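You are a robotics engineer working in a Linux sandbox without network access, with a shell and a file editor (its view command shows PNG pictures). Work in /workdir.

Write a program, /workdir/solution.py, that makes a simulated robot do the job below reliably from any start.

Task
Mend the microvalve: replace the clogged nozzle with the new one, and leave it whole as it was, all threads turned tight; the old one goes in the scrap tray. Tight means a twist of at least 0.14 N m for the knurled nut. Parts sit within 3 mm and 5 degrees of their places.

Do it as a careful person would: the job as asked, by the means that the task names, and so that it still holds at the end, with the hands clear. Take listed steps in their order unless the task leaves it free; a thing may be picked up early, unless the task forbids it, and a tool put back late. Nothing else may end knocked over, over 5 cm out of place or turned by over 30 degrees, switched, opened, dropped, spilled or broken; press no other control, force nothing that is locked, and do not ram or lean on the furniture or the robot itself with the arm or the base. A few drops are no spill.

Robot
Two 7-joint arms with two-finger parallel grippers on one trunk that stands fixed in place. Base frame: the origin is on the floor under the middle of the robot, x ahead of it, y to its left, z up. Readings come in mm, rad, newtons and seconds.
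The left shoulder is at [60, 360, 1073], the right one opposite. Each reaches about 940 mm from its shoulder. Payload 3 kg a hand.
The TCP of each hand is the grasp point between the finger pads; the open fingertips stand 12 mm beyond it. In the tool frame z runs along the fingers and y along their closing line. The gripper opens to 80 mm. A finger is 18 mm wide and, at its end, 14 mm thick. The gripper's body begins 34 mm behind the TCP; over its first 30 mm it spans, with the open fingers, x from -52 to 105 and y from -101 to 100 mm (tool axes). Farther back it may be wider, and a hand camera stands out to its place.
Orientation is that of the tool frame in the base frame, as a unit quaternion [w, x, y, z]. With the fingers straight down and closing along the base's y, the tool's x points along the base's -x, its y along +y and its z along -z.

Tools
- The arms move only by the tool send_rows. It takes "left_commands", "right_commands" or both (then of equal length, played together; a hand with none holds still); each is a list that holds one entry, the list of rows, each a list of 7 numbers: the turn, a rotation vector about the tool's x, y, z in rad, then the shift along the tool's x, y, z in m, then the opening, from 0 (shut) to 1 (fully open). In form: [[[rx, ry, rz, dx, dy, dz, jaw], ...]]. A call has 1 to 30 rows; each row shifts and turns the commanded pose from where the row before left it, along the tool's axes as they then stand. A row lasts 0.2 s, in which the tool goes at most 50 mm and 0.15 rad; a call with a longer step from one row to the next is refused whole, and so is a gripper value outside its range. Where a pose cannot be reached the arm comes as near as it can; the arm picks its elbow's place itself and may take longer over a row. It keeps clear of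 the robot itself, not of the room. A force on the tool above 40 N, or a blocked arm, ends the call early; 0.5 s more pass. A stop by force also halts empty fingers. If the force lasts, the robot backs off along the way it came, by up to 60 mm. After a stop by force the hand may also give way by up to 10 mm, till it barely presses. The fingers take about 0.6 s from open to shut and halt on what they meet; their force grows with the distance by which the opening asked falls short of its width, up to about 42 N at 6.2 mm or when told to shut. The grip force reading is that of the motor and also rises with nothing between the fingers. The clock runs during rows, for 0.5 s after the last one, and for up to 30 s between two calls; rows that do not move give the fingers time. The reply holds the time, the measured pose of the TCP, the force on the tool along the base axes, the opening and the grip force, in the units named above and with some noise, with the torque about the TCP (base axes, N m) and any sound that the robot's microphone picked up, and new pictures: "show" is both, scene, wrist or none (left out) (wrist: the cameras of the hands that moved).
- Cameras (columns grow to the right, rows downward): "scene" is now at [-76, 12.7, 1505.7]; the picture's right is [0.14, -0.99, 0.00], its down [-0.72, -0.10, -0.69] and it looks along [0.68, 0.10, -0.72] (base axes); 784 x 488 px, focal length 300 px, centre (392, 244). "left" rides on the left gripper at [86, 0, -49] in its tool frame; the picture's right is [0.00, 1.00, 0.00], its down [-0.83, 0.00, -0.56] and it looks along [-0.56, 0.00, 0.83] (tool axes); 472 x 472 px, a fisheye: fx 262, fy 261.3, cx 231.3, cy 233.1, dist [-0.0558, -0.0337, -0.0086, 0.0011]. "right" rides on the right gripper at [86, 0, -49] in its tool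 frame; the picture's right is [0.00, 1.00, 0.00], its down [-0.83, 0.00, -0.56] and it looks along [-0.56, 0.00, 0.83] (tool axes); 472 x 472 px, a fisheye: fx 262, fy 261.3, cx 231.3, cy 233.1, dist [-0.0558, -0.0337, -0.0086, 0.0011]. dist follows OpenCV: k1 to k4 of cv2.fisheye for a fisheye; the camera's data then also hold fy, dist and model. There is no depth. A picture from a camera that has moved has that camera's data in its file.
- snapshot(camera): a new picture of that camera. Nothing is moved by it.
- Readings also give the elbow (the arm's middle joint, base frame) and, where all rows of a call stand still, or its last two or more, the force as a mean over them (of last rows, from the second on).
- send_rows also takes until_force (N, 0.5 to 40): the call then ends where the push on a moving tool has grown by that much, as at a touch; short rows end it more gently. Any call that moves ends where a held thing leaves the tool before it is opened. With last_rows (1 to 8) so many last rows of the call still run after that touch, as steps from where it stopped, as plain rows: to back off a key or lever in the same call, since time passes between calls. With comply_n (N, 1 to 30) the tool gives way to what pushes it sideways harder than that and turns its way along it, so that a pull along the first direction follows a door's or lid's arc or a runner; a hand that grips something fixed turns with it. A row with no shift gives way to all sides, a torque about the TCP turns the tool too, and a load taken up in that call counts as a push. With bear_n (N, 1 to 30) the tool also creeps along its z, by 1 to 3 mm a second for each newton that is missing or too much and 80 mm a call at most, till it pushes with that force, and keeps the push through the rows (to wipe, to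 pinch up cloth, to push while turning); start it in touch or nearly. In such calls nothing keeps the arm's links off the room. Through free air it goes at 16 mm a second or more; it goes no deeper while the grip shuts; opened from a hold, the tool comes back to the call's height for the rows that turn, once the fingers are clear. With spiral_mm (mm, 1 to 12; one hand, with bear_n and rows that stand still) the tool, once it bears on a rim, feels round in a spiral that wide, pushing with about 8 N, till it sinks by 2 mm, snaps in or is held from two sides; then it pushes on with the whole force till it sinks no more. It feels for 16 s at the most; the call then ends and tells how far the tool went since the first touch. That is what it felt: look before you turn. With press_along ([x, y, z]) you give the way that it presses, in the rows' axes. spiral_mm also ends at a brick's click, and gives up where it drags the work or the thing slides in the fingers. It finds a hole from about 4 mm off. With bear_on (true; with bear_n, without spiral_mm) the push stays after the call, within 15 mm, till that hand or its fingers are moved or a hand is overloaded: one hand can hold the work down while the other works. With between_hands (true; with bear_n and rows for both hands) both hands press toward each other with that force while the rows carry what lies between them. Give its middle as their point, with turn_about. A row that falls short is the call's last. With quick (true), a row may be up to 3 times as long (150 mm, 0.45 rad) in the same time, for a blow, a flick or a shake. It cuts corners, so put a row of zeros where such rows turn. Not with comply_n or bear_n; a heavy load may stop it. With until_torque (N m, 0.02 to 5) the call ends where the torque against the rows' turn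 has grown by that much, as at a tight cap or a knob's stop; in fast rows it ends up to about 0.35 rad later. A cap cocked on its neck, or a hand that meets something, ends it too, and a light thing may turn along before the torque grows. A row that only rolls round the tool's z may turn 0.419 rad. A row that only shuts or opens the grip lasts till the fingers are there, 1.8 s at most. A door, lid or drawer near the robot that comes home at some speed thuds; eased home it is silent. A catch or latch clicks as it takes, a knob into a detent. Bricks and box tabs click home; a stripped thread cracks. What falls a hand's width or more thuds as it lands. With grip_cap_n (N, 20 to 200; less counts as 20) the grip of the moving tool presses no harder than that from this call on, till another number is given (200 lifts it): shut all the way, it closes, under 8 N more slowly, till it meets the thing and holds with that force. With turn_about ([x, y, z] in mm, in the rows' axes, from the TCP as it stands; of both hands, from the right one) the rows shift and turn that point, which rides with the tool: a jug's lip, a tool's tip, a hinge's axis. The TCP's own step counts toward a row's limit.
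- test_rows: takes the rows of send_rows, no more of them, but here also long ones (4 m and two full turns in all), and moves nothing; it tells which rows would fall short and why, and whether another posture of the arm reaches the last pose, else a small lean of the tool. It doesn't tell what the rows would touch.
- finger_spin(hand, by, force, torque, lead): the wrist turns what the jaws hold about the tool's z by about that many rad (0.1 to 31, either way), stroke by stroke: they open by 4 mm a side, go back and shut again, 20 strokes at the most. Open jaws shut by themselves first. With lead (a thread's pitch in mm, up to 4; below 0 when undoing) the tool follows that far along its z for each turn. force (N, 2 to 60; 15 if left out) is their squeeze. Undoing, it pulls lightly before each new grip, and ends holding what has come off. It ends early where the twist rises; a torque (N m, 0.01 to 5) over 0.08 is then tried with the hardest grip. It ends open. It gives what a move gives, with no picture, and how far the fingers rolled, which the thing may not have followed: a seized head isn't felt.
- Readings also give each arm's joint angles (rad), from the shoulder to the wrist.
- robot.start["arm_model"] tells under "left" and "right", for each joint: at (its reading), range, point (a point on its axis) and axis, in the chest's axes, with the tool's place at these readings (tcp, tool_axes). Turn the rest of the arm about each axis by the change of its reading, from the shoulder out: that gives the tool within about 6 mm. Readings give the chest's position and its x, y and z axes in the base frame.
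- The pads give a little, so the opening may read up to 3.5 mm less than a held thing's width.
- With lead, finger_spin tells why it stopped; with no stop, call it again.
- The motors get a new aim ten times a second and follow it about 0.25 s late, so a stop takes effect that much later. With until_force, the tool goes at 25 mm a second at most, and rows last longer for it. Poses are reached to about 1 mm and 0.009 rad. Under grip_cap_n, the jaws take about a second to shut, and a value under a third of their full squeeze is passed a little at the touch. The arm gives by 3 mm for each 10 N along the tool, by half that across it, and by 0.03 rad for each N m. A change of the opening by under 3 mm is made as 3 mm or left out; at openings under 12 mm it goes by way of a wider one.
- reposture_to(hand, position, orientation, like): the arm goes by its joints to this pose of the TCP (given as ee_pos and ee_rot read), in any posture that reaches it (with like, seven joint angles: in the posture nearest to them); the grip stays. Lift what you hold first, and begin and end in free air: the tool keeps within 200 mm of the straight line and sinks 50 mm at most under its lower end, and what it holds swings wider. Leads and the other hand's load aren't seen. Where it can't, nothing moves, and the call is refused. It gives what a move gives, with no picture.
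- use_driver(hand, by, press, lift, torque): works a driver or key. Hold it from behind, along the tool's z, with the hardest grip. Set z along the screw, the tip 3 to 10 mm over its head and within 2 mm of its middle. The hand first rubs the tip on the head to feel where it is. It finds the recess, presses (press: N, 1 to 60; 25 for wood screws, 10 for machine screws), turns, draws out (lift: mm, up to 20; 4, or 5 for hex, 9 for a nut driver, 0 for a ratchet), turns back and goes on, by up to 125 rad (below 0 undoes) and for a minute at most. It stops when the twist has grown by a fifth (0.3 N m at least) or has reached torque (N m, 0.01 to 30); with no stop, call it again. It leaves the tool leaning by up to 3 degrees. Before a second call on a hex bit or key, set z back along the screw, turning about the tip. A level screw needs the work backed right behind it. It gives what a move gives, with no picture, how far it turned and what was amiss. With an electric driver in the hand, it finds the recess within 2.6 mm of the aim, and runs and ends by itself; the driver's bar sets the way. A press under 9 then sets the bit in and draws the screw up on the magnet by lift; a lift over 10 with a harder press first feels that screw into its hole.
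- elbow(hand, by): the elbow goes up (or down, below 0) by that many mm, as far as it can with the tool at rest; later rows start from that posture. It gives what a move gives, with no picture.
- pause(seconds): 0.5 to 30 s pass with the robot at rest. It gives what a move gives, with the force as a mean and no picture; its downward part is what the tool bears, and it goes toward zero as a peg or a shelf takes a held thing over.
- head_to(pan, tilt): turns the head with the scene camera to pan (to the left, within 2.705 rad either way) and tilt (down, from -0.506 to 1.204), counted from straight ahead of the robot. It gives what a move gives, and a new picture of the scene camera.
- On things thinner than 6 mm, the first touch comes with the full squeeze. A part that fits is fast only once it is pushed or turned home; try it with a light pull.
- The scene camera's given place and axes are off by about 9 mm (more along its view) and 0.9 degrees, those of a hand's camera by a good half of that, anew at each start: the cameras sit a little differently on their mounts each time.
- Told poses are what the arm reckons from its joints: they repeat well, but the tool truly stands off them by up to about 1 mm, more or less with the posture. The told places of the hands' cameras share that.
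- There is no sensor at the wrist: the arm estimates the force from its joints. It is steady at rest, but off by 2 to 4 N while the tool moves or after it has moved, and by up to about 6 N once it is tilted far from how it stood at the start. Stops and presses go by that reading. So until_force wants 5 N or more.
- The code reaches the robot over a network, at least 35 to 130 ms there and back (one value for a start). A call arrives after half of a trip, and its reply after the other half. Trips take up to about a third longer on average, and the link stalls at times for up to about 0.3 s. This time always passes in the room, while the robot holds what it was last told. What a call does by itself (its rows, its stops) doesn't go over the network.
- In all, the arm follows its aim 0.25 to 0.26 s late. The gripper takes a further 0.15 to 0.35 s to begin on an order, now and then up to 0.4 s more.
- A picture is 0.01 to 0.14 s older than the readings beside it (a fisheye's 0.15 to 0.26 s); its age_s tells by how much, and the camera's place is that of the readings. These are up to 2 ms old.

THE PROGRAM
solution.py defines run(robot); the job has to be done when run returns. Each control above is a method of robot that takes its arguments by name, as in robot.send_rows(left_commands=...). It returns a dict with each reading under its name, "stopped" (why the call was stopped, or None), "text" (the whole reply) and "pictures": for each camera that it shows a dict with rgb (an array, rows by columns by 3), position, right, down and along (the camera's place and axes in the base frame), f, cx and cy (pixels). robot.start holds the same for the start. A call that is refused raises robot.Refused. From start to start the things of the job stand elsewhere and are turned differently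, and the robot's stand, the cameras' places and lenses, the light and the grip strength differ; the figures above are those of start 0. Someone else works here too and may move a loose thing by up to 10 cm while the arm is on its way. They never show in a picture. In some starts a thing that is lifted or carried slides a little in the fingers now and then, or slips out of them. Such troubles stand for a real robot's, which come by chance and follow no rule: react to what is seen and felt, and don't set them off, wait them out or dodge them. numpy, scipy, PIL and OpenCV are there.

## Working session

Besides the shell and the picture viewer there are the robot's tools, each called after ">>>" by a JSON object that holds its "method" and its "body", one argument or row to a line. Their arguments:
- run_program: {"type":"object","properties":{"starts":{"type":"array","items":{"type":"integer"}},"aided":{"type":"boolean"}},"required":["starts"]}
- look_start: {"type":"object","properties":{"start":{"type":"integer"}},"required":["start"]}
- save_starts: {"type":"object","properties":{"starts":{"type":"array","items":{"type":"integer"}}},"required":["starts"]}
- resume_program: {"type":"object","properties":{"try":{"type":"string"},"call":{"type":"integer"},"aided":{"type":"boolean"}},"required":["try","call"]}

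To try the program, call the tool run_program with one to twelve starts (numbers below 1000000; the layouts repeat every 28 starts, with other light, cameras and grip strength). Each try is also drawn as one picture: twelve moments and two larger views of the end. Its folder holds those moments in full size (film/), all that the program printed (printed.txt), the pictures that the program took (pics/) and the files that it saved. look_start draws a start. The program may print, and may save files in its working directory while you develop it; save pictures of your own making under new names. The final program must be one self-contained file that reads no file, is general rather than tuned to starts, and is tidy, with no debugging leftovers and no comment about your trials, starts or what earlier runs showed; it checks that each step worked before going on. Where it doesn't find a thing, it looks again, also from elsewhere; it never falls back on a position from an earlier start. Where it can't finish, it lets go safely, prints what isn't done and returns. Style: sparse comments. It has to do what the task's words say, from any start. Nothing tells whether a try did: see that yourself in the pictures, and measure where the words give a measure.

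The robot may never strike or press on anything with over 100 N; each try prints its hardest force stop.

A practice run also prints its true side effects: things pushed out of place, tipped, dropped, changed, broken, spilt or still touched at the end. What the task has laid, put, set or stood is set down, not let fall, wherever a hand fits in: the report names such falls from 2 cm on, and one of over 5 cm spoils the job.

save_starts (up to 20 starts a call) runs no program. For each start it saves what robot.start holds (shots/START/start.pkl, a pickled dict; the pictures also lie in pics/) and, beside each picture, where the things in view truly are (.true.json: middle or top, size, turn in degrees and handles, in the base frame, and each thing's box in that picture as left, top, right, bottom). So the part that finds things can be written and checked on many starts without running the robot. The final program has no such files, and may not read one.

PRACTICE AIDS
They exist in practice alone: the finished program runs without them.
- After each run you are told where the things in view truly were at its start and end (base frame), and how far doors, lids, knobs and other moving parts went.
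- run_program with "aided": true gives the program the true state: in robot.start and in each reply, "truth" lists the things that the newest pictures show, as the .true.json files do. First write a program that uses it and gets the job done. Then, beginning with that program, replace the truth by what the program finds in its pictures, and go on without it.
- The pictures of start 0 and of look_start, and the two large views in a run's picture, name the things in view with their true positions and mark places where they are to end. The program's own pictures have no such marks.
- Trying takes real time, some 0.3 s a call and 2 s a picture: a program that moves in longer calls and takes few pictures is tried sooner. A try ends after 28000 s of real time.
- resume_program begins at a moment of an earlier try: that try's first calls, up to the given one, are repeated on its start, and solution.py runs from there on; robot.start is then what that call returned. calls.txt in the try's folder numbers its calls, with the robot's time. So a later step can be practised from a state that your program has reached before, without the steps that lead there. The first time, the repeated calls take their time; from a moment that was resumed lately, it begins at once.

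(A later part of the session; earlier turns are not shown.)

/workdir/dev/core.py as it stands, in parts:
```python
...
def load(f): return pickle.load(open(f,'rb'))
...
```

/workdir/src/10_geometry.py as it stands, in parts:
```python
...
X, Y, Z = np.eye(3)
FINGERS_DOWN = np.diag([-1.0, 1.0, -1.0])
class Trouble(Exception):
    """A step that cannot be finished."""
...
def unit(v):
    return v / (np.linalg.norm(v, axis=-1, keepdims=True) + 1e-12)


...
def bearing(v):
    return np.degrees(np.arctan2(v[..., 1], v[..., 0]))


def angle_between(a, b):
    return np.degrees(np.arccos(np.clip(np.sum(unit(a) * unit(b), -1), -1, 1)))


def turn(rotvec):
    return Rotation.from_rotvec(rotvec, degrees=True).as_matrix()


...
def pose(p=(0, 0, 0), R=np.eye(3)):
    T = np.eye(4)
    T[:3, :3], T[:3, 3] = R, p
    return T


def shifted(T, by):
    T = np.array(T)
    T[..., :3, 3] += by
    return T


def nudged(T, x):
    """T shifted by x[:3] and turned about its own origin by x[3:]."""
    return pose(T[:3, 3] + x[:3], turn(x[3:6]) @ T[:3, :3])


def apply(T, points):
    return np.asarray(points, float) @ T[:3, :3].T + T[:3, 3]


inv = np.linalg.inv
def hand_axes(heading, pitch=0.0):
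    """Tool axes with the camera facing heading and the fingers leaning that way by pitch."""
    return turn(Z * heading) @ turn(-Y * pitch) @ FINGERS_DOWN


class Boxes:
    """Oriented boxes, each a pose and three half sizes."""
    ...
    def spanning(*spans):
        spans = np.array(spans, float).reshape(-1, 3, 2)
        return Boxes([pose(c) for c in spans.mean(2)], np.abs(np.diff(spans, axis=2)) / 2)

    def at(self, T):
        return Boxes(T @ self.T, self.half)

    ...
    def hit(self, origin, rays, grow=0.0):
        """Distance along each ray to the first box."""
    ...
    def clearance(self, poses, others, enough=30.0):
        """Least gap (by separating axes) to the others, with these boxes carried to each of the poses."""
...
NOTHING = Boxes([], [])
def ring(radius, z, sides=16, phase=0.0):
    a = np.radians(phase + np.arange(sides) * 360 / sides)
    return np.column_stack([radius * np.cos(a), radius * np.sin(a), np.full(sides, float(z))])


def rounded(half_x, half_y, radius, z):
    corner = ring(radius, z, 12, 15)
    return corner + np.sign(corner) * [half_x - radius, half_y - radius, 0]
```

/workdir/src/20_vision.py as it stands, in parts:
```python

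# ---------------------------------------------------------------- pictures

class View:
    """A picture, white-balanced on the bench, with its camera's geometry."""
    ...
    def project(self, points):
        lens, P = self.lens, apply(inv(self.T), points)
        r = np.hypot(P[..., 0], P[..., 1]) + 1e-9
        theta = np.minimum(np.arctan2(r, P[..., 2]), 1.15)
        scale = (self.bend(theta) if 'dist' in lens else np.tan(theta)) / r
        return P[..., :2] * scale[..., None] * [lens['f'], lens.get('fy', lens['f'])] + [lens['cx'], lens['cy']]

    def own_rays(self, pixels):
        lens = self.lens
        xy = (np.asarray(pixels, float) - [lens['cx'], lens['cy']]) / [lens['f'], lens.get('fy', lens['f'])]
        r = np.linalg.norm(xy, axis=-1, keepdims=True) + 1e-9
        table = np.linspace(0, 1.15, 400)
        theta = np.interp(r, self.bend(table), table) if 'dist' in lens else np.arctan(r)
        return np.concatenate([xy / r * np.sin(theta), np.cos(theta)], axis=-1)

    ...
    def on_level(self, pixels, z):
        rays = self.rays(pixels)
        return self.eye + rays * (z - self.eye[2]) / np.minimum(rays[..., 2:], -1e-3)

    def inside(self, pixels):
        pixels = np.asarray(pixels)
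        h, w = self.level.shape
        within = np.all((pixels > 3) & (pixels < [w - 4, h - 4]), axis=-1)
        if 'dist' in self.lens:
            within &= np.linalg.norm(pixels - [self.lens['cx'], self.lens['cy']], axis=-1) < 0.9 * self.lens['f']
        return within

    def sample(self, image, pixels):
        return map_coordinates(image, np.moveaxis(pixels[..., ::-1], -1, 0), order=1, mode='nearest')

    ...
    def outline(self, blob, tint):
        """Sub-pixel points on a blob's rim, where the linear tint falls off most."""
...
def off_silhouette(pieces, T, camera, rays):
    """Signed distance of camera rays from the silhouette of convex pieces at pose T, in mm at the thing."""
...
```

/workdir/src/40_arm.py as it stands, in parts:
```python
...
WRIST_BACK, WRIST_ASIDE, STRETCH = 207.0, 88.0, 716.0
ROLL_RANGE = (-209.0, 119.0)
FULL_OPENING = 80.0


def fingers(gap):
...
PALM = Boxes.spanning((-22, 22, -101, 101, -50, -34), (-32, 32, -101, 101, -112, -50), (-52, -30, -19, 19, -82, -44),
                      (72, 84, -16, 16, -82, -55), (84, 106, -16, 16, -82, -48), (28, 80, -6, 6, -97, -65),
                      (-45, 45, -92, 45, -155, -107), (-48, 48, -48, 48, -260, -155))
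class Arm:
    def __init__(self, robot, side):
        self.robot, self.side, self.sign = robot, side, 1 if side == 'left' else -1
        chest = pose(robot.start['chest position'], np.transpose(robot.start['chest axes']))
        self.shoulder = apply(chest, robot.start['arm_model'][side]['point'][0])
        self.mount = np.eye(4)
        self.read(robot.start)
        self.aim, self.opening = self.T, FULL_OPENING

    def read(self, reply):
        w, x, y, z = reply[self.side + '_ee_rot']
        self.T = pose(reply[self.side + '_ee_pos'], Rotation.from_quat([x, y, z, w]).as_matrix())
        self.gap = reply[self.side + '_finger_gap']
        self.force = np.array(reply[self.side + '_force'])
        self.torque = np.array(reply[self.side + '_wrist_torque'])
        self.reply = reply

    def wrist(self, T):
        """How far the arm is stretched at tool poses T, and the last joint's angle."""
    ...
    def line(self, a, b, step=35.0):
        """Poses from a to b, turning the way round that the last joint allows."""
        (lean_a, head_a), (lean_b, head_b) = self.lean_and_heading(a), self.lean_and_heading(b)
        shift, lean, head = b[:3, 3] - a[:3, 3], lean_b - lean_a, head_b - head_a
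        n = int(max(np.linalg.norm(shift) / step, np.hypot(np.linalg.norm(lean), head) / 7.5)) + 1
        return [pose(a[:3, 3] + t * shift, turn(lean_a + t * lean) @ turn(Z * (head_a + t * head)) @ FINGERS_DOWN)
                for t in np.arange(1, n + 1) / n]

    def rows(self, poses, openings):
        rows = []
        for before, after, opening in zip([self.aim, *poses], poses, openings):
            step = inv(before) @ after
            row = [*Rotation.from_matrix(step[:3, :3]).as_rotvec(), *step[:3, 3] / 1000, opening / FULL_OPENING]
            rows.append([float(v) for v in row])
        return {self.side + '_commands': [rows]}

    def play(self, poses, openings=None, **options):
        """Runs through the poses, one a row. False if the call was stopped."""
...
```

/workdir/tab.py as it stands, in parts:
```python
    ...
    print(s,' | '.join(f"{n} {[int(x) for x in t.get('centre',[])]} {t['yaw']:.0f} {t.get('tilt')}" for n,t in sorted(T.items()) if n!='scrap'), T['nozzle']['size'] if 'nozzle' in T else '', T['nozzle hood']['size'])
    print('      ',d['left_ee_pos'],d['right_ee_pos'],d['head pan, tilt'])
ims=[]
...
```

```bash
cd /workdir; cat >> src/20_vision.py <<'E'


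def softened(residual):
    return np.sign(residual) * np.sqrt(np.log1p(residual ** 2))


def fit_pose(pieces, guess, rims, freedom, scales=(4.0, 0.8)):
    """Best pose for rims [(view, pixels)] and the share of rim points on its silhouette.

    Each row of freedom is one likely nudge of the guess."""
    freedom = np.array(freedom, float)
    rays = [(view.T, view.own_rays(pixels)) for view, pixels in rims]
    grain = [0.3 + 0.7 * np.linalg.norm(guess[:3, 3] - view.eye) / view.lens['f'] for view, _ in rims]

    def misses(x):
        T = nudged(guess, x @ freedom)
        return [off_silhouette(pieces, T, *seen) / g for seen, g in zip(rays, grain)]

    def residual(x, scale):
        return np.concatenate([x] + [softened(m / scale) * min(1, 5 / np.sqrt(len(m))) for m in misses(x)])

    x = np.zeros(len(freedom))
    for scale in scales:
        x = least_squares(residual, x, args=(scale,), method='lm', diff_step=None, xtol=1e-4, ftol=1e-4, max_nfev=150).x
    return nudged(guess, x @ freedom), float(np.mean([np.mean(1 / (1 + m ** 4)) for m in misses(x)]))


def sliding(shift, spin):
    return [[shift, 0, 0, 0, 0, 0], [0, shift, 0, 0, 0, 0], [0, 0, 0, 0, 0, spin]]


def crossing(a, rays_a, b, rays_b):
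    """Where rays from eyes a and b pass closest, and by how much they miss."""
    normal = np.cross(rays_a, rays_b)
    normal = normal / (np.sum(normal ** 2, -1, keepdims=True) + 1e-9)
    p = a + rays_a * np.sum(np.cross(b - a, rays_b) * normal, -1, keepdims=True)
    q = b + rays_b * np.sum(np.cross(b - a, rays_a) * normal, -1, keepdims=True)
    return (p + q) / 2, np.linalg.norm(p - q, axis=-1)


def printed_points(a, b):
    """Places of the features that two views share."""
    sift = cv2.SIFT_create(contrastThreshold=0.02)
    (keys_a, marks_a), (keys_b, marks_b) = (
        sift.detectAndCompute(np.clip(v.level * 170, 0, 255).astype(np.uint8), None) for v in (a, b))
    if min(len(keys_a), len(keys_b)) < 2:
        return np.zeros((0, 3))
    pairs = [(keys_a[m.queryIdx].pt, keys_b[m.trainIdx].pt)
             for m, second in cv2.BFMatcher().knnMatch(marks_a, marks_b, k=2) if m.distance < 0.8 * second.distance]
    pairs = np.reshape(pairs, (-1, 2, 2)) - 0.25
    rays_a, rays_b = a.rays(pairs[:, 0]), b.rays(pairs[:, 1])
    points, miss = crossing(a.eye, rays_a, b.eye, rays_b)
    return points[(miss < 3) & (angle_between(rays_a, rays_b) > 8)]


def bores(view, level):
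    """Centres and spreads of black spots as large as a nut's bore would be at that level."""
    around = cv2.morphologyEx(view.level, cv2.MORPH_CLOSE, cv2.getStructuringElement(cv2.MORPH_ELLIPSE, (17, 17)))
    dark = 1 - view.level / (around + 0.02)
    found = []
    for blob in view.blobs((dark > 0.55) & (around > 0.14), least=3):
        weight = dark[blob[:, 1], blob[:, 0]] - 0.5
        centre = np.average(blob, axis=0, weights=weight)
        grain = np.linalg.norm(view.on_level(centre, level) - view.eye) / view.lens['f']
        size = 4 * np.sqrt(np.linalg.eigvalsh(np.cov(blob.T, bias=True)) + 1 / 12) * grain
        if view.inside(centre) and 3.0 < size[1] < 8.5 and size[0] > 1.0:
            found.append((centre, size))
    return found
E
cat > src/30_things.py <<'E'


# ---------------------------------------------------------------- the things

# Bench frame: origin on the bench under the valve, x along the valve, y toward its back.
USUAL_BENCH_HEIGHT = 720.0
BENCH_AREA = ((-320, 340), (-225, 260))
SUPPORTS = Boxes.spanning((-600, 600, -500, 600, -40, 0), (-70, 70, -45, 45, 0, 8),
                          (-255, -105, -118, 62, 0, 6), (115, 225, 15, 65, 0, 6))
BRASS_FITTING = Boxes.spanning((-60, -47, -4.5, 4.5, 34, 45))
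VALVE = BRASS_FITTING + Boxes.spanning(
    (-47, 47, -18, 18, 8, 58), (47, 58, -6, 6, 31, 44), (-38, 38, -33, 30, 8, 21), (-42, 42, -13, 13, 58, 66),
    (-36, -24, -6, 6, 66, 76), (24, 36, -6, 6, 66, 76), (-33, -27, -3, 3, 76, 97), (27, 33, -3, 3, 76, 97),
    (-2, 2, -2, 2, 66, 73))
PEGS = Boxes.spanning((-202, -194, -48, -8, 6, 14), (-166, -158, -48, -8, 6, 14), (-222, -218, -86, -81, 6, 14),
                      (-142, -138, -86, -81, 6, 14), (145, 150, 38, 42, 6, 13), (190, 195, 38, 42, 6, 13))
STUD_OFFSET, THREAD_PITCH, THREAD_LENGTH = 30.0, 1.0, 6.0


class Grip:
    """Jaws across one of the axes (None: any across z) at point, their tips a rise above the thing's underside."""

    def __init__(self, point, axes, width, rise, standing=True, slack=20):
        self.point, self.axes, self.width, self.rise = np.array(point, float), axes, width, rise
        self.standing, self.slack = standing, slack


class Shape:
    """A kind of thing about its middle. The first grip is the one that it is fitted with."""

    def __init__(self, pieces, colour, tint, area, grips=(), boxes=None, symmetry=360, entry=0.0, rights=10):
        self.pieces, self.colour, self.tint, self.area, self.grips = pieces, colour, tint, area, grips
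        self.symmetry, self.entry, self.rights = symmetry, entry, rights
        self.corners = np.vstack(pieces)
        self.top, self.radius = self.corners[:, 2].max(), np.linalg.norm(self.corners, axis=1).max()
        self.boxes = boxes or Boxes.spanning(*[np.column_stack([p.min(0), p.max(0)]) for p in pieces])

    def below(self, R):
        """How far the thing reaches under its middle when turned by R."""
        return -(self.corners @ R[2]).min()


def level_axes(*angles):
    return np.array([turn(Z * a) @ X for a in angles])


def nozzle_shape(colour, tint, tip):
    hexagon = np.vstack([ring(9.8, z, 6, 30) for z in (-14.5, -4.5)])
    neck = np.vstack([ring(5.75, -4.5), ring(5.75, 6.5), ring(*tip)])
    grips = [Grip((0, 0, -9.5), level_axes(0, 60, 120), 17, 2.5), Grip((0, 0, 2), None, 11.5, 12.5),
             Grip((0, 0, -9.5), level_axes(*range(0, 180, 15)), 19.6, 2.5, standing=False, slack=25),
             Grip((0, 0, 0), [Z], 29, 2.5, standing=False, slack=10)]
    return Shape([hexagon, neck], colour, tint, (60, 750), grips, symmetry=60, entry=7, rights=24)


NEW_NOZZLE = nozzle_shape(lambda v: (v.yellow > 0.15) & (v.red > 0.04) & (v.red < 0.33), (1, 0, -1), (1, 14.5))
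OLD_NOZZLE = nozzle_shape(lambda v: (v.yellow > 0.1) & (v.red > 0.08) & (v.red < 0.33) & (v.level < 0.27),
                          (0.5, 0, -1), (4, 9.5))
HOOD = Shape([np.vstack([rounded(45, 17, 4.5, -23), rounded(45, 17, 4.5, 22.4), rounded(44.5, 16.5, 4.5, 23.5),
                         rounded(43.4, 15.4, 4.5, 24)])],
             lambda v: (v.yellow < -0.13) & (v.red < -0.08), (-1, 0, 1), (900, 9000),
             [Grip((0, 0, 0), [Y], 34, 22, slack=6)], entry=41)
PLATE = Shape([np.vstack([rounded(39.5, 12, 1, z) for z in (-4.5, 4.5)])], lambda v: v.red > 0.3, (1, -1, 0),
              (400, 2800), [Grip((0, 0, 0), [Y], 24, 2, slack=6)], entry=21)
NUT = Shape([np.vstack([ring(10.25, -3), ring(10.25, 7)]), np.vstack([ring(6, -7), ring(6, -3)])], None, None, None,
            [Grip((0, 0, 2), None, 20.5, 3.5)], symmetry=15, entry=12)
TRAY = Shape([np.vstack([rounded(55, 45, 5, z) for z in (-11, 11)])], lambda v: (v.yellow > 0.3) & (v.red < 0.2),
             (0.5, 0.5, -1), (4000, 20000),
             boxes=Boxes.spanning((-55, 55, -45, 45, -11, -7), (-55, -52, -45, 45, -7, 11), (52, 55, -45, 45, -7, 11),
                                  (-55, 55, -45, -42, -7, 11), (-55, 55, 42, 45, -7, 11)))


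class Part:
    """T is where it was last known to be; seat is its place on the valve, in the bench frame."""

    def __init__(self, name, shape, seat=None, fitted=True):
        self.name, self.shape, self.T = name, shape, None
        self.seat = None if seat is None else pose(seat)
        self.fitted = fitted and seat is not None

    @property
    def boxes(self):
        return NOTHING if self.T is None else self.shape.boxes.at(self.T)

    @property
    def standing(self):
        return self.T[2, 2] > 0.75
E
python3 - <<'E'
import re
s=open('/workdir/src/40_arm.py').read()
s=s.replace("""FULL_OPENING = 80.0
""","""FULL_OPENING, FINGERTIP = 80.0, 12.0
CAMERA = np.array([86.0, 0.0, -49.0])
""")
s=s.replace("""        self.mount = np.eye(4)
        self.read""","""        self.mount, self.calibrated = np.eye(4), False
        self.load, self.hold = None, None
        self.read""")
s+='''
    def go(self, *stops, exact=False, **options):
        """Moves through free air and comes to rest; with exact, corrects what is left of the error."""
        poses = []
        for stop in stops:
            poses += self.line(poses[-1] if poses else self.aim, stop)
        for _ in range(3 if exact else 1):
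            if not self.play(poses + [stops[-1]] * 3, **options):
                return False
            error = self.T[:3, 3] - self.aim[:3, 3]
            skew = Rotation.from_matrix(self.T[:3, :3] @ self.aim[:3, :3].T).as_rotvec(degrees=True)
            self.aim = nudged(self.aim, np.concatenate([0.7 * error, 0.4 * skew]))
            poses = self.line(self.aim, stops[-1])
            if np.linalg.norm(error) < 0.5:
                break
        return np.linalg.norm(error) < 6

    def feel(self, goal, force=6.0):
        """Creeps toward the goal. True if something stopped the hand."""
        return not self.play(self.line(self.aim, goal, 4.0), until_force=force)

    def jaws(self, opening, cap=200):
        self.play([self.aim] * 2, [min(opening, FULL_OPENING)] * 2, grip_cap_n=cap)

    def grasp(self, width, cap=200):
        self.jaws(0.0, cap)
        return self.holds(width)

    def holds(self, width):
        return width - 4.0 < self.gap < width + 2.0

    def heard(self, sound):
        return sound in str(self.reply.get('heard', ''))

    def reaches(self, stops):
        verdict = self.robot.test_rows(**self.rows(stops, [self.opening] * len(stops)))
        return 'every row is in reach' in verdict['text']

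    def body(self):
        boxes = PALM + fingers(max(self.gap, self.opening))
        return boxes + self.load.shape.boxes.at(self.hold) if self.load else boxes

    def view(self):
        picture = self.robot.snapshot(camera=self.side)['pictures'][self.side]
        return View(picture, self, fingers(self.gap).at(self.T))
'''
open('/workdir/src/40_arm.py','w').write(s)
E
cat > src/50_cell.py <<'E'


# ---------------------------------------------------------------- the work cell

HOVER, OVERHEAD = 40.0, 300.0


class Cell:
    """What is known of the bench, and moving the hands about it."""

    def __init__(self, robot):
        self.robot = robot
        self.arms = [Arm(robot, 'left'), Arm(robot, 'right')]
        self.main = self.active = self.bench = None
        self.leaflet = NOTHING
        self.hood = Part('hood', HOOD, (0, 0, 82))
        self.nuts = [Part('nut', NUT, (s * STUD_OFFSET, 0, 92)) for s in (-1, 1)]
        self.plate = Part('heater plate', PLATE, (0, 0, 80.5))
        self.old = Part('clogged nozzle', OLD_NOZZLE, (0, 0, 80.5))
        self.new = Part('new nozzle', NEW_NOZZLE, (0, 0, 80.5), fitted=False)
        self.tray = Part('scrap tray', TRAY)
        self.parts = [self.hood, *self.nuts, self.plate, self.old, self.new, self.tray]

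    @property
    def level(self):
        return self.bench[2, 3]

    def uprights(self, without=None):
        boxes = (VALVE + PEGS).at(self.bench) + self.leaflet
        for part in self.parts:
            if part is not without and part not in [arm.load for arm in self.arms]:
                boxes += part.boxes
        return boxes

    def obstacles(self, without=None):
        return self.uprights(without) + SUPPORTS.at(self.bench)

    def floor_under(self, point):
        floors = SUPPORTS.at(self.bench) + self.tray.boxes
        return self.level + 200 - floors.hit(np.array([*point[:2], self.level + 200]), -Z[None])[0]

    def on_bench(self, point):
        return all(low < c < high for c, (low, high) in zip(apply(inv(self.bench), point), BENCH_AREA))

    def rest_pose(self, arm):
        return pose(arm.shoulder + [280, arm.sign * 80, 50], hand_axes(0))

    def withdraw(self, arm):
        goal = self.rest_pose(arm)
        if self.bench is None:
            arm.go(shifted(arm.aim, Z * max(0, goal[2, 3] - arm.aim[2, 3])), goal)
        elif np.linalg.norm(arm.T[:3, 3] - goal[:3, 3]) > 20:
            self.travel(arm, goal)

    def route(self, arm, start, goal, margin):
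        """The lowest up, across and down way that keeps the margin."""
        body, obstacles = arm.body(), self.obstacles()
        lowest = max(start[2, 3], goal[2, 3])
        for z in np.arange(lowest, max(lowest + 1, self.level + 380), 15):
            up, over = shifted(start, Z * (z - start[2, 3])), shifted(goal, Z * (z - goal[2, 3]))
            across = np.array(arm.line(up, over, 12))
            upright = np.array(arm.line(start, up, 12) + arm.line(over, goal, 12))
            at_ends = body.clearance([start, goal], obstacles).min()
            if (min(arm.leeway(across).min(), arm.leeway(upright).min()) > min(0, arm.leeway(start)) - 4
                    and body.clearance(across, obstacles).min() >= margin
                    and body.clearance(upright, obstacles).min() >= min(margin, at_ends) - 2):
                return [up, over, goal]
        return None

    def travel(self, arm, goal, exact=False):
        """False if the hand lost its load or was stopped on the way."""
        stops = self.route(arm, arm.aim, goal, 14) or self.route(arm, arm.aim, goal, 6)
        if not stops:
            near = unit((arm.shoulder - self.bench[:3, 3]) * [1, 1, 0])
            via = pose(self.bench[:3, 3] + 140 * near + Z * 220, hand_axes(bearing(-near)))
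            legs = self.route(arm, arm.aim, via, 6), self.route(arm, via, goal, 6)
            if not all(legs):
                raise Trouble('there is no clear way for the hand')
            stops = legs[0] + legs[1]
        return arm.go(*stops, exact=exact)

    def look(self, arm, point, ranges=(130, 170, 220, 290), earlier=(), without=None):
        """A picture of the point from a clear place, at an angle to the earlier views."""
        options = []
        for heading, pitch, aside, distance in itertools.product(range(0, 360, 15), (-15, 0, 15, 30), (12, 34), ranges):
            R = hand_axes(heading, pitch)
            sight = R @ turn(-Y * aside) @ Z
            cost = (distance - ranges[0]) / 5 + abs(pitch) / 1.5 + abs(aside + pitch - 34) / 4
            cost += sum(max(0, 48 - angle_between(sight, point - view.eye)) * 1.5 for view in earlier)
            options.append((cost, pose(point - distance * sight - R @ CAMERA, R)))
        costs, poses = map(np.array, zip(*options))
        costs += np.abs(arm.wrist(poses)[1] - arm.wrist(arm.aim)[1]) / 15
        fine = arm.leeway(poses) > 4
        costs, poses = costs[fine], poses[fine]
        costs[arm.body().clearance(poses, self.obstacles()) < 14] = np.inf
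        screens, marks = self.uprights(without), point + np.vstack([ring(12, -6, 4), [0, 0, 10]])
        for i in np.argsort(costs)[:150]:
            eye = apply(poses[i], CAMERA)
            costs[i] += 20 * np.sum(screens.hit(eye, unit(marks - eye)) < np.linalg.norm(marks - eye, axis=1) - 8)
        for i in np.argsort(costs)[:6]:
            if np.isfinite(costs[i]) and self.route(arm, arm.aim, poses[i], 6) and self.travel(arm, poses[i]):
                return arm.view()
        raise Trouble('the hand camera cannot be brought there')
E
cat > src/60_finding.py <<'E'


class Finder(Cell):
    """Finding the valve and the loose things."""

    def hood_guesses(self, view):
        guesses = []
        for blob in view.blobs((view.yellow < -0.19) & (view.red < -0.14), least=40):
            point = view.on_level(blob.mean(0), USUAL_BENCH_HEIGHT + self.hood.seat[2, 3])
            area = len(blob) * (np.linalg.norm(point - view.eye) / view.lens['f']) ** 2
            if 1200 < area < 12000 and np.linalg.norm(point[:2]) < 1000:
                guesses.append(point)
        return sorted(guesses, key=lambda p: np.linalg.norm(p[:2]))

    def overhead_pair(self, arm, point):
        """Two pictures from above everything, a sideways step apart."""
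        heading = bearing(point * [1, 1, 0])
        R, views = hand_axes(heading, 5), []
        for side in (arm.sign, -arm.sign):
            T = pose([*(point + turn(Z * heading) @ [-90, 70 * side, 0])[:2], USUAL_BENCH_HEIGHT + OVERHEAD + 20], R)
            while arm.wrist(T)[0] > STRETCH - 15:
                T = shifted(T, 10 * unit((arm.shoulder - T[:3, 3]) * [1, 1, 0]))
            if not (self.travel(arm, T) if self.bench is not None else arm.go(T)):
                raise Trouble('the arm was stopped on its way')
            views.append(arm.view())
        return views

    def blob_at(self, shape, view, point):
        """The patch of the shape's colour that lies at the point's place in the picture."""
        pixel = view.project(point)
        blobs = view.blobs(shape.colour(view), least=25)
        blob = min(blobs, key=lambda b: np.linalg.norm(b - pixel, axis=1).min(), default=None)
        span = shape.radius * view.lens['f'] / np.linalg.norm(point - view.eye)
        return blob if blob is not None and np.linalg.norm(blob - pixel, axis=1).min() < span else None

    def rim(self, shape, view, blob, screens=NOTHING, depth=np.inf):
        pixels = view.outline(blob, shape.tint)
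        rays = view.rays(pixels)
        hidden = (screens.hit(view.eye, rays, 2.0) < depth) | np.isfinite(view.fingers.hit(view.eye, rays, 1.5))
        return view, pixels[~hidden]

    def hood_rims(self, views, point):
        blobs = [(view, self.blob_at(HOOD, view, point)) for view in views]
        rims = [self.rim(HOOD, view, blob) for view, blob in blobs if blob is not None]
        return [rim for rim in rims if len(rim[1]) > 30]

    def place_valve(self, hood):
        yaw = bearing(hood[:3, 0])
        if turn(Z * yaw)[:2, 1] @ hood[:2, 3] < 0:
            yaw += 180
        self.bench = pose(hood[:3, 3], turn(Z * yaw)) @ inv(self.hood.seat)
        for part in self.parts:
            if part.fitted:
                part.T = self.bench @ part.seat

    def find_valve(self):
        """Returns the arm that found it and its two overhead pictures."""
        for arm in self.arms:
            self.withdraw(arm)
        pan, tilt = self.robot.start['head pan, tilt']
        for aside in (0, 0.5, -0.5):
            view = View(self.robot.head_to(pan=pan + aside, tilt=tilt)['pictures']['scene'])
            for point in self.hood_guesses(view)[:3]:
                arm = self.active = self.nearer_arm(point + [0, -55, 0])
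                views = self.overhead_pair(arm, point)
                rims = self.hood_rims(views, point)
                if len(rims) == 2:
                    point, _ = crossing(*(a for v, pixels in rims for a in (v.eye, v.rays(pixels.mean(0)))))
                    fits = [fit_pose(HOOD.pieces, pose(point, turn(Z * yaw)), rims, sliding(30, 40) + [[0, 0, 20, 0, 0, 0]])
                            for yaw in range(0, 180, 45)]
                    hood, match = max(fits, key=lambda f: f[1])
                    if match > 0.5:
                        self.place_valve(hood)
                        return arm, views
                self.withdraw(arm)
        raise Trouble('the valve was not found')

    def nearer_arm(self, point):
        return min(self.arms, key=lambda arm: np.linalg.norm(point - arm.shoulder))

    def adjust_mount(self, arm, rims, height_known):
        """Fits the camera's seat on the hand and the hood's pose to several views."""
        rays = [(view.told, view.own_rays(pixels)) for view, pixels in rims]
        spread = np.array([4, 4, 4, 0.5, 0.5, 0.5, 20, 20, 0.01 if height_known else 10, 0.01, 0.01, 10])

        def misses(x):
            mount, hood = nudged(np.eye(4), x[:6]), nudged(self.hood.T, x[6:])
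            return [off_silhouette(HOOD.pieces, hood, told @ mount, own) * 150 / np.linalg.norm((hood - told)[:3, 3])
                    for told, own in rays]

        x = np.zeros(12)
        for scale in (3.0, 0.4):
            x = least_squares(lambda x: np.concatenate([x / spread] + [0.4 * softened(m / scale) for m in misses(x)]),
                              x, method='lm', xtol=1e-5, ftol=1e-5).x
        if np.median(np.abs(np.concatenate(misses(x)))) > 0.6:
            return False
        arm.mount, self.hood.T = nudged(np.eye(4), x[:6]), nudged(self.hood.T, x[6:])
        return True

    def touch_top(self, arm, point, heading):
        """The height of what lies under the shut fingers near the point."""
        touch = pose(point + Z * FINGERTIP, hand_axes(heading))
        if arm.opening > 0:
            self.travel(arm, shifted(touch, Z * 25))
            arm.jaws(0.0)
        arm.go(shifted(touch, Z * 10))
        felt = arm.feel(shifted(touch, -Z * 10))
        height = arm.T[2, 3] - FINGERTIP
        arm.go(shifted(touch, Z * 25))
        return height if felt else None

    def calibrate(self, arm, views=()):
        """Looks at the hood from several sides. On the valve it also gives the valve's exact place."""
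        on_valve, close = self.hood.fitted and arm is self.main, []
        for count in range(1, 8):
            close.append(self.look(arm, self.hood.T[:3, 3], (150, 190, 240), close[-3:], self.hood))
            rims = self.hood_rims([*views, *close], self.hood.T[:3, 3])
            if count >= 4 and len(rims) >= 4 and self.adjust_mount(arm, rims, not on_valve):
                break
        else:
            raise Trouble('the hand camera could not be calibrated')
        if on_valve:
            self.place_valve(self.hood.T)
            top = self.touch_top(arm, apply(self.hood.T, Z * HOOD.top), self.work_heading(arm)[0])
            arm.jaws(FULL_OPENING)
            if top is None:
                raise Trouble('the hood is not where it was seen')
            self.hood.T[2, 3] = top - HOOD.top
            self.adjust_mount(arm, rims, True)
            self.place_valve(self.hood.T)
        arm.calibrated = True

    def work_heading(self, arm):
        """The heading along the valve that leaves the arm most leeway at the nuts, and that leeway."""
        options = []
        for heading in bearing(self.bench[:3, 0]) + np.array([0, 180]):
            poses = np.array([pose(apply(self.bench, nut.seat[:3, 3] + Z * 10), hand_axes(heading + a))
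                              for nut in self.nuts for a in (-55, 0, 55)])
            options.append((arm.leeway(poses).min(), -abs(arm.wrist(poses[1])[1]), heading))
        leeway, _, heading = max(options)
        return heading, leeway

    def measure_leaflet(self, views):
        points = apply(inv(self.bench), printed_points(*views))
        points = points[(points[:, 1] > 60) & (np.abs(points[:, :2]).max(1) < 500)
                        & (points[:, 2] > 15) & (points[:, 2] < OVERHEAD)]
        terms, best = np.column_stack([np.ones(len(points)), points[:, 0], points[:, 2]]), np.zeros(0, bool)
        for trio in np.random.default_rng(0).integers(0, max(1, len(points)), (300 * (len(points) > 9), 3)):
            plane = np.linalg.lstsq(terms[trio], points[trio, 1], rcond=None)[0]
            near = np.abs(terms @ plane - points[:, 1]) < 4
            if near.sum() > best.sum() and 0 < plane[2] < 1.2:
                best = near
        if best.sum() < 10:
            return False
        foot, askew, slope = np.linalg.lstsq(terms[best], points[best, 1], rcond=None)[0]
        along, normal = unit(np.array([1, askew, 0])), unit(np.array([-askew, 1, -slope]))
        face = pose((0, foot, 0), np.column_stack([along, normal, np.cross(along, normal)]))
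        extent = apply(inv(face), points[best])[:, 0]
        self.leaflet = Boxes.spanning((extent.min() - 70, extent.max() + 70, 0, 60, 0, 320)).at(self.bench @ face)
        return True

    def use(self, arm):
        if self.active is not arm:
            self.withdraw(self.active)
            self.active = arm
        if not arm.calibrated:
            if not self.hood.fitted:
                self.overhead_pair(arm, self.hood.T[:3, 3])
            self.calibrate(arm)
        return arm

    def sightings(self, part, view, height=None):
        """Places (with their pixels) in the picture where the part could be."""
        shape, found = part.shape, []
        level = self.level + shape.top * (1.85 if shape is NUT else 0.8) if height is None else height
        if shape is NUT:
            patches = [centre[None] for centre, _ in bores(view, level)]
        else:
            mask = shape.colour(view)
            if shape in (NEW_NOZZLE, OLD_NOZZLE):
                pixels = np.argwhere(mask)
                other = self.old.boxes if part is self.new else self.new.boxes
                alike = BRASS_FITTING.at(self.bench) + other + (self.tray.boxes if part is self.new else NOTHING)
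                mask[tuple(pixels[np.isfinite(alike.hit(view.eye, view.rays(pixels[:, ::-1]), 3.0))].T)] = False
            patches = view.blobs(mask)
        for blob in patches:
            point = view.on_level(blob.mean(0), level)
            distance = np.linalg.norm(point - view.eye)
            area = len(blob) * (distance / view.lens['f']) ** 2
            if (self.on_bench(point) and view.inside(blob.mean(0))
                    and (shape is NUT or shape.area[0] < area < shape.area[1])
                    and self.leaflet.hit(view.eye, unit(point - view.eye)[None])[0] > distance - 10):
                found.append((point, blob))
        if shape is NUT:
            others = [p.T[:3, 3] for p in self.nuts if p is not part and p.T is not None]
            found = [(point, blob) for point, blob in found if self.nut_edge(view, point) > 0.5
                     and all(np.linalg.norm((point - other)[:2]) > 12 for other in others)]
        return found

    def nut_edge(self, view, bore):
        """The share of a nut's top edge about this bore that shows in the picture."""
        circles = np.array([bore + ring(r, 1, 32) for r in np.arange(7.5, 13, 0.5)])
        levels = np.log(view.sample(view.level, view.project(circles)) + 0.05)
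        plain = np.abs(view.sample(view.red, view.project(circles[0]))).mean() < 0.12
        return plain * np.mean(np.abs(levels[3:] - levels[:-3]).max(0) > 0.1)

    def nearest_sighting(self, part, view, near, within, height=None):
        found = [(np.linalg.norm((point - near)[:2]), point, blob) for point, blob in self.sightings(part, view, height)]
        distance, point, blob = min(found, key=lambda f: f[0], default=(np.inf, None, None))
        return (point, blob) if distance < within else None

    def part_rim(self, part, view, point, blob):
        screens = self.uprights(part)
        return self.rim(part.shape, view, blob, screens, np.linalg.norm(point - view.eye) + 5)

    def measure(self, part, views, near):
        """The pose of a loose part about that place, from views of it."""
        shape = part.shape
        seen = [(view, *s) for view in views for s in [self.nearest_sighting(part, view, near, shape.radius + 20)] if s]
        if len(seen) < min(2, len(views)):
            return None
        point = seen[0][1]
        if len(seen) > 1:
            point, miss = crossing(*(a for view, _, blob in seen[-2:] for a in (view.eye, view.rays(blob.mean(0)))))
            if miss > 0.4 * shape.radius + 2 or not -5 < point[2] - self.level < 110:
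                return None
        if shape is NUT:
            floor = self.floor_under(point)
            if abs(point[2] - floor - 13) > 3:
                return None
            return pose(np.mean([view.on_level(blob[0], floor + 13) for view, _, blob in seen], 0) - Z * 6)
        rims = [rim for rim in (self.part_rim(part, view, point, blob) for view, _, blob in seen) if len(rim[1]) > 10]
        if not rims:
            return None
        floor = self.level if part is self.tray else self.floor_under(point)
        nozzle = shape in (NEW_NOZZLE, OLD_NOZZLE)
        turns = [turn(Z * a) for a in ((0, 30) if nozzle else range(0, 180, 36))]
        fits = [fit_pose(shape.pieces, pose([*point[:2], floor + shape.below(R)], R), rims, sliding(20, 40)) for R in turns]
        T, match = max(fits, key=lambda f: f[1])
        if nozzle and len(rims) > 1:
            starts = [T] + [pose(point, turn(Z * a) @ turn(Y * 90)) for a in range(0, 360, 45)]
            free, better = max((fit_pose(shape.pieces, start, rims, np.diag([10, 10, 10, 40, 40, 40])) for start in starts),
                               key=lambda f: f[1])
            if angle_between(free[:3, 2], Z) > 10 or abs(free[2, 3] - T[2, 3]) > 3:
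                T, match = (free, better) if better > match else (T, match)
        if part.T is not None and T[:3, 0] @ part.T[:3, 0] < 0 and not nozzle:
            T = T @ pose(R=turn(Z * 180))
        return T if match > 0.45 else None

    def confirm(self, part, view):
        """Refines the part's pose from one picture. False if it isn't about where it was."""
        shape, middle = part.shape, part.T[:3, 3]
        sighting = self.nearest_sighting(part, view, middle, 0.6 * shape.radius, middle[2] + 6 * (shape is NUT))
        if sighting is None:
            return False
        if shape is NUT:
            T, match = pose(sighting[0] - Z * 6), 1.0
        else:
            rim = self.part_rim(part, view, middle, sighting[1])
            if len(rim[1]) < 12:
                return False
            T, match = fit_pose(shape.pieces, part.T, [rim], sliding(4, 10))
        if match < 0.55 or np.linalg.norm(T[:3, 3] - middle) > 6:
            return False
        part.T = T
        return True

    def inspect(self, part, arm, near):
        """Looks closely for the part about that place and measures it."""
        ranges = (130, 170, 220, 290) if part.shape.radius < 30 else (180, 230, 290)
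        views = []
        for _ in range(4):
            views.append(self.look(arm, near, ranges, views[-2:], part))
            sighting = self.nearest_sighting(part, views[-1], near, 130)
            if sighting is None and len(views) > 1:
                return False
            if sighting is not None:
                near = sighting[0]
                T = self.measure(part, views[-2:], near) if len(views) > 1 else None
                if T is not None:
                    part.T = T
                    return True
        return False

    def note_tray(self, views):
        for point, _ in self.sightings(self.tray, views[0]) + self.sightings(self.tray, views[-1]):
            T = self.measure(self.tray, views, point)
            if T is not None:
                self.tray.T = T
                return

    def locate(self, part):
        """Finds a loose part: where it was last, and failing that all over the bench."""
        last = part.T
        if last is not None and self.inspect(part, self.use(self.arm_for(last[:3, 3])), last[:3, 3]):
            return
        part.T, tried = None, []
        for place in ((0, -90), (180, 0), (-180, -50), (0, 90), (200, -140)):
            point = apply(self.bench, (*place, 10))
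            arm, views = self.use(self.arm_for(point)), []
            for _ in range(2):
                views.append(self.look(arm, point, (260, 320), views))
                if part is not self.tray:
                    self.note_tray(views[-1:])
                for spot, _ in self.sightings(part, views[-1]):
                    if all(np.linalg.norm(spot - t) > 25 for t in tried):
                        tried.append(spot)
                        part.T = None if last is None else pose(spot, last[:3, :3])
                        if self.inspect(part, self.use(self.arm_for(spot)), spot):
                            return
                        part.T = None
                arm = self.use(arm)
        raise Trouble(f'the {part.name} was not found')

    def arm_for(self, point):
        """The main arm, unless the place is out of its reach."""
        if self.main.wrist(pose(point + Z * 10, FINGERS_DOWN))[0] < STRETCH + 60:
            return self.main
        return self.nearer_arm(point)

    def survey(self):
        arm, views = self.find_valve()
        self.main = arm
        if self.work_heading(arm)[1] < 10:
            self.main = max(self.arms, key=lambda a: self.work_heading(a)[1])
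        if self.main is not arm:
            self.withdraw(arm)
            arm = self.active = self.main
            views = self.overhead_pair(arm, self.hood.T[:3, 3])
        if not self.measure_leaflet(views):
            self.leaflet = Boxes.spanning((-350, 350, 120, 200, 0, OVERHEAD)).at(self.bench)
        self.note_tray(views)
        self.calibrate(arm, views)
        self.measure_leaflet(views)
        self.note_tray(views)
        if self.tray.T is None:
            self.locate(self.tray)
        for point, _ in self.sightings(self.new, views[0]):
            if self.nearest_sighting(self.new, views[1], point, 12):
                self.new.T = pose(point)
        if self.new.T is None:
            self.locate(self.new)
E
```

```text
(no output)
```

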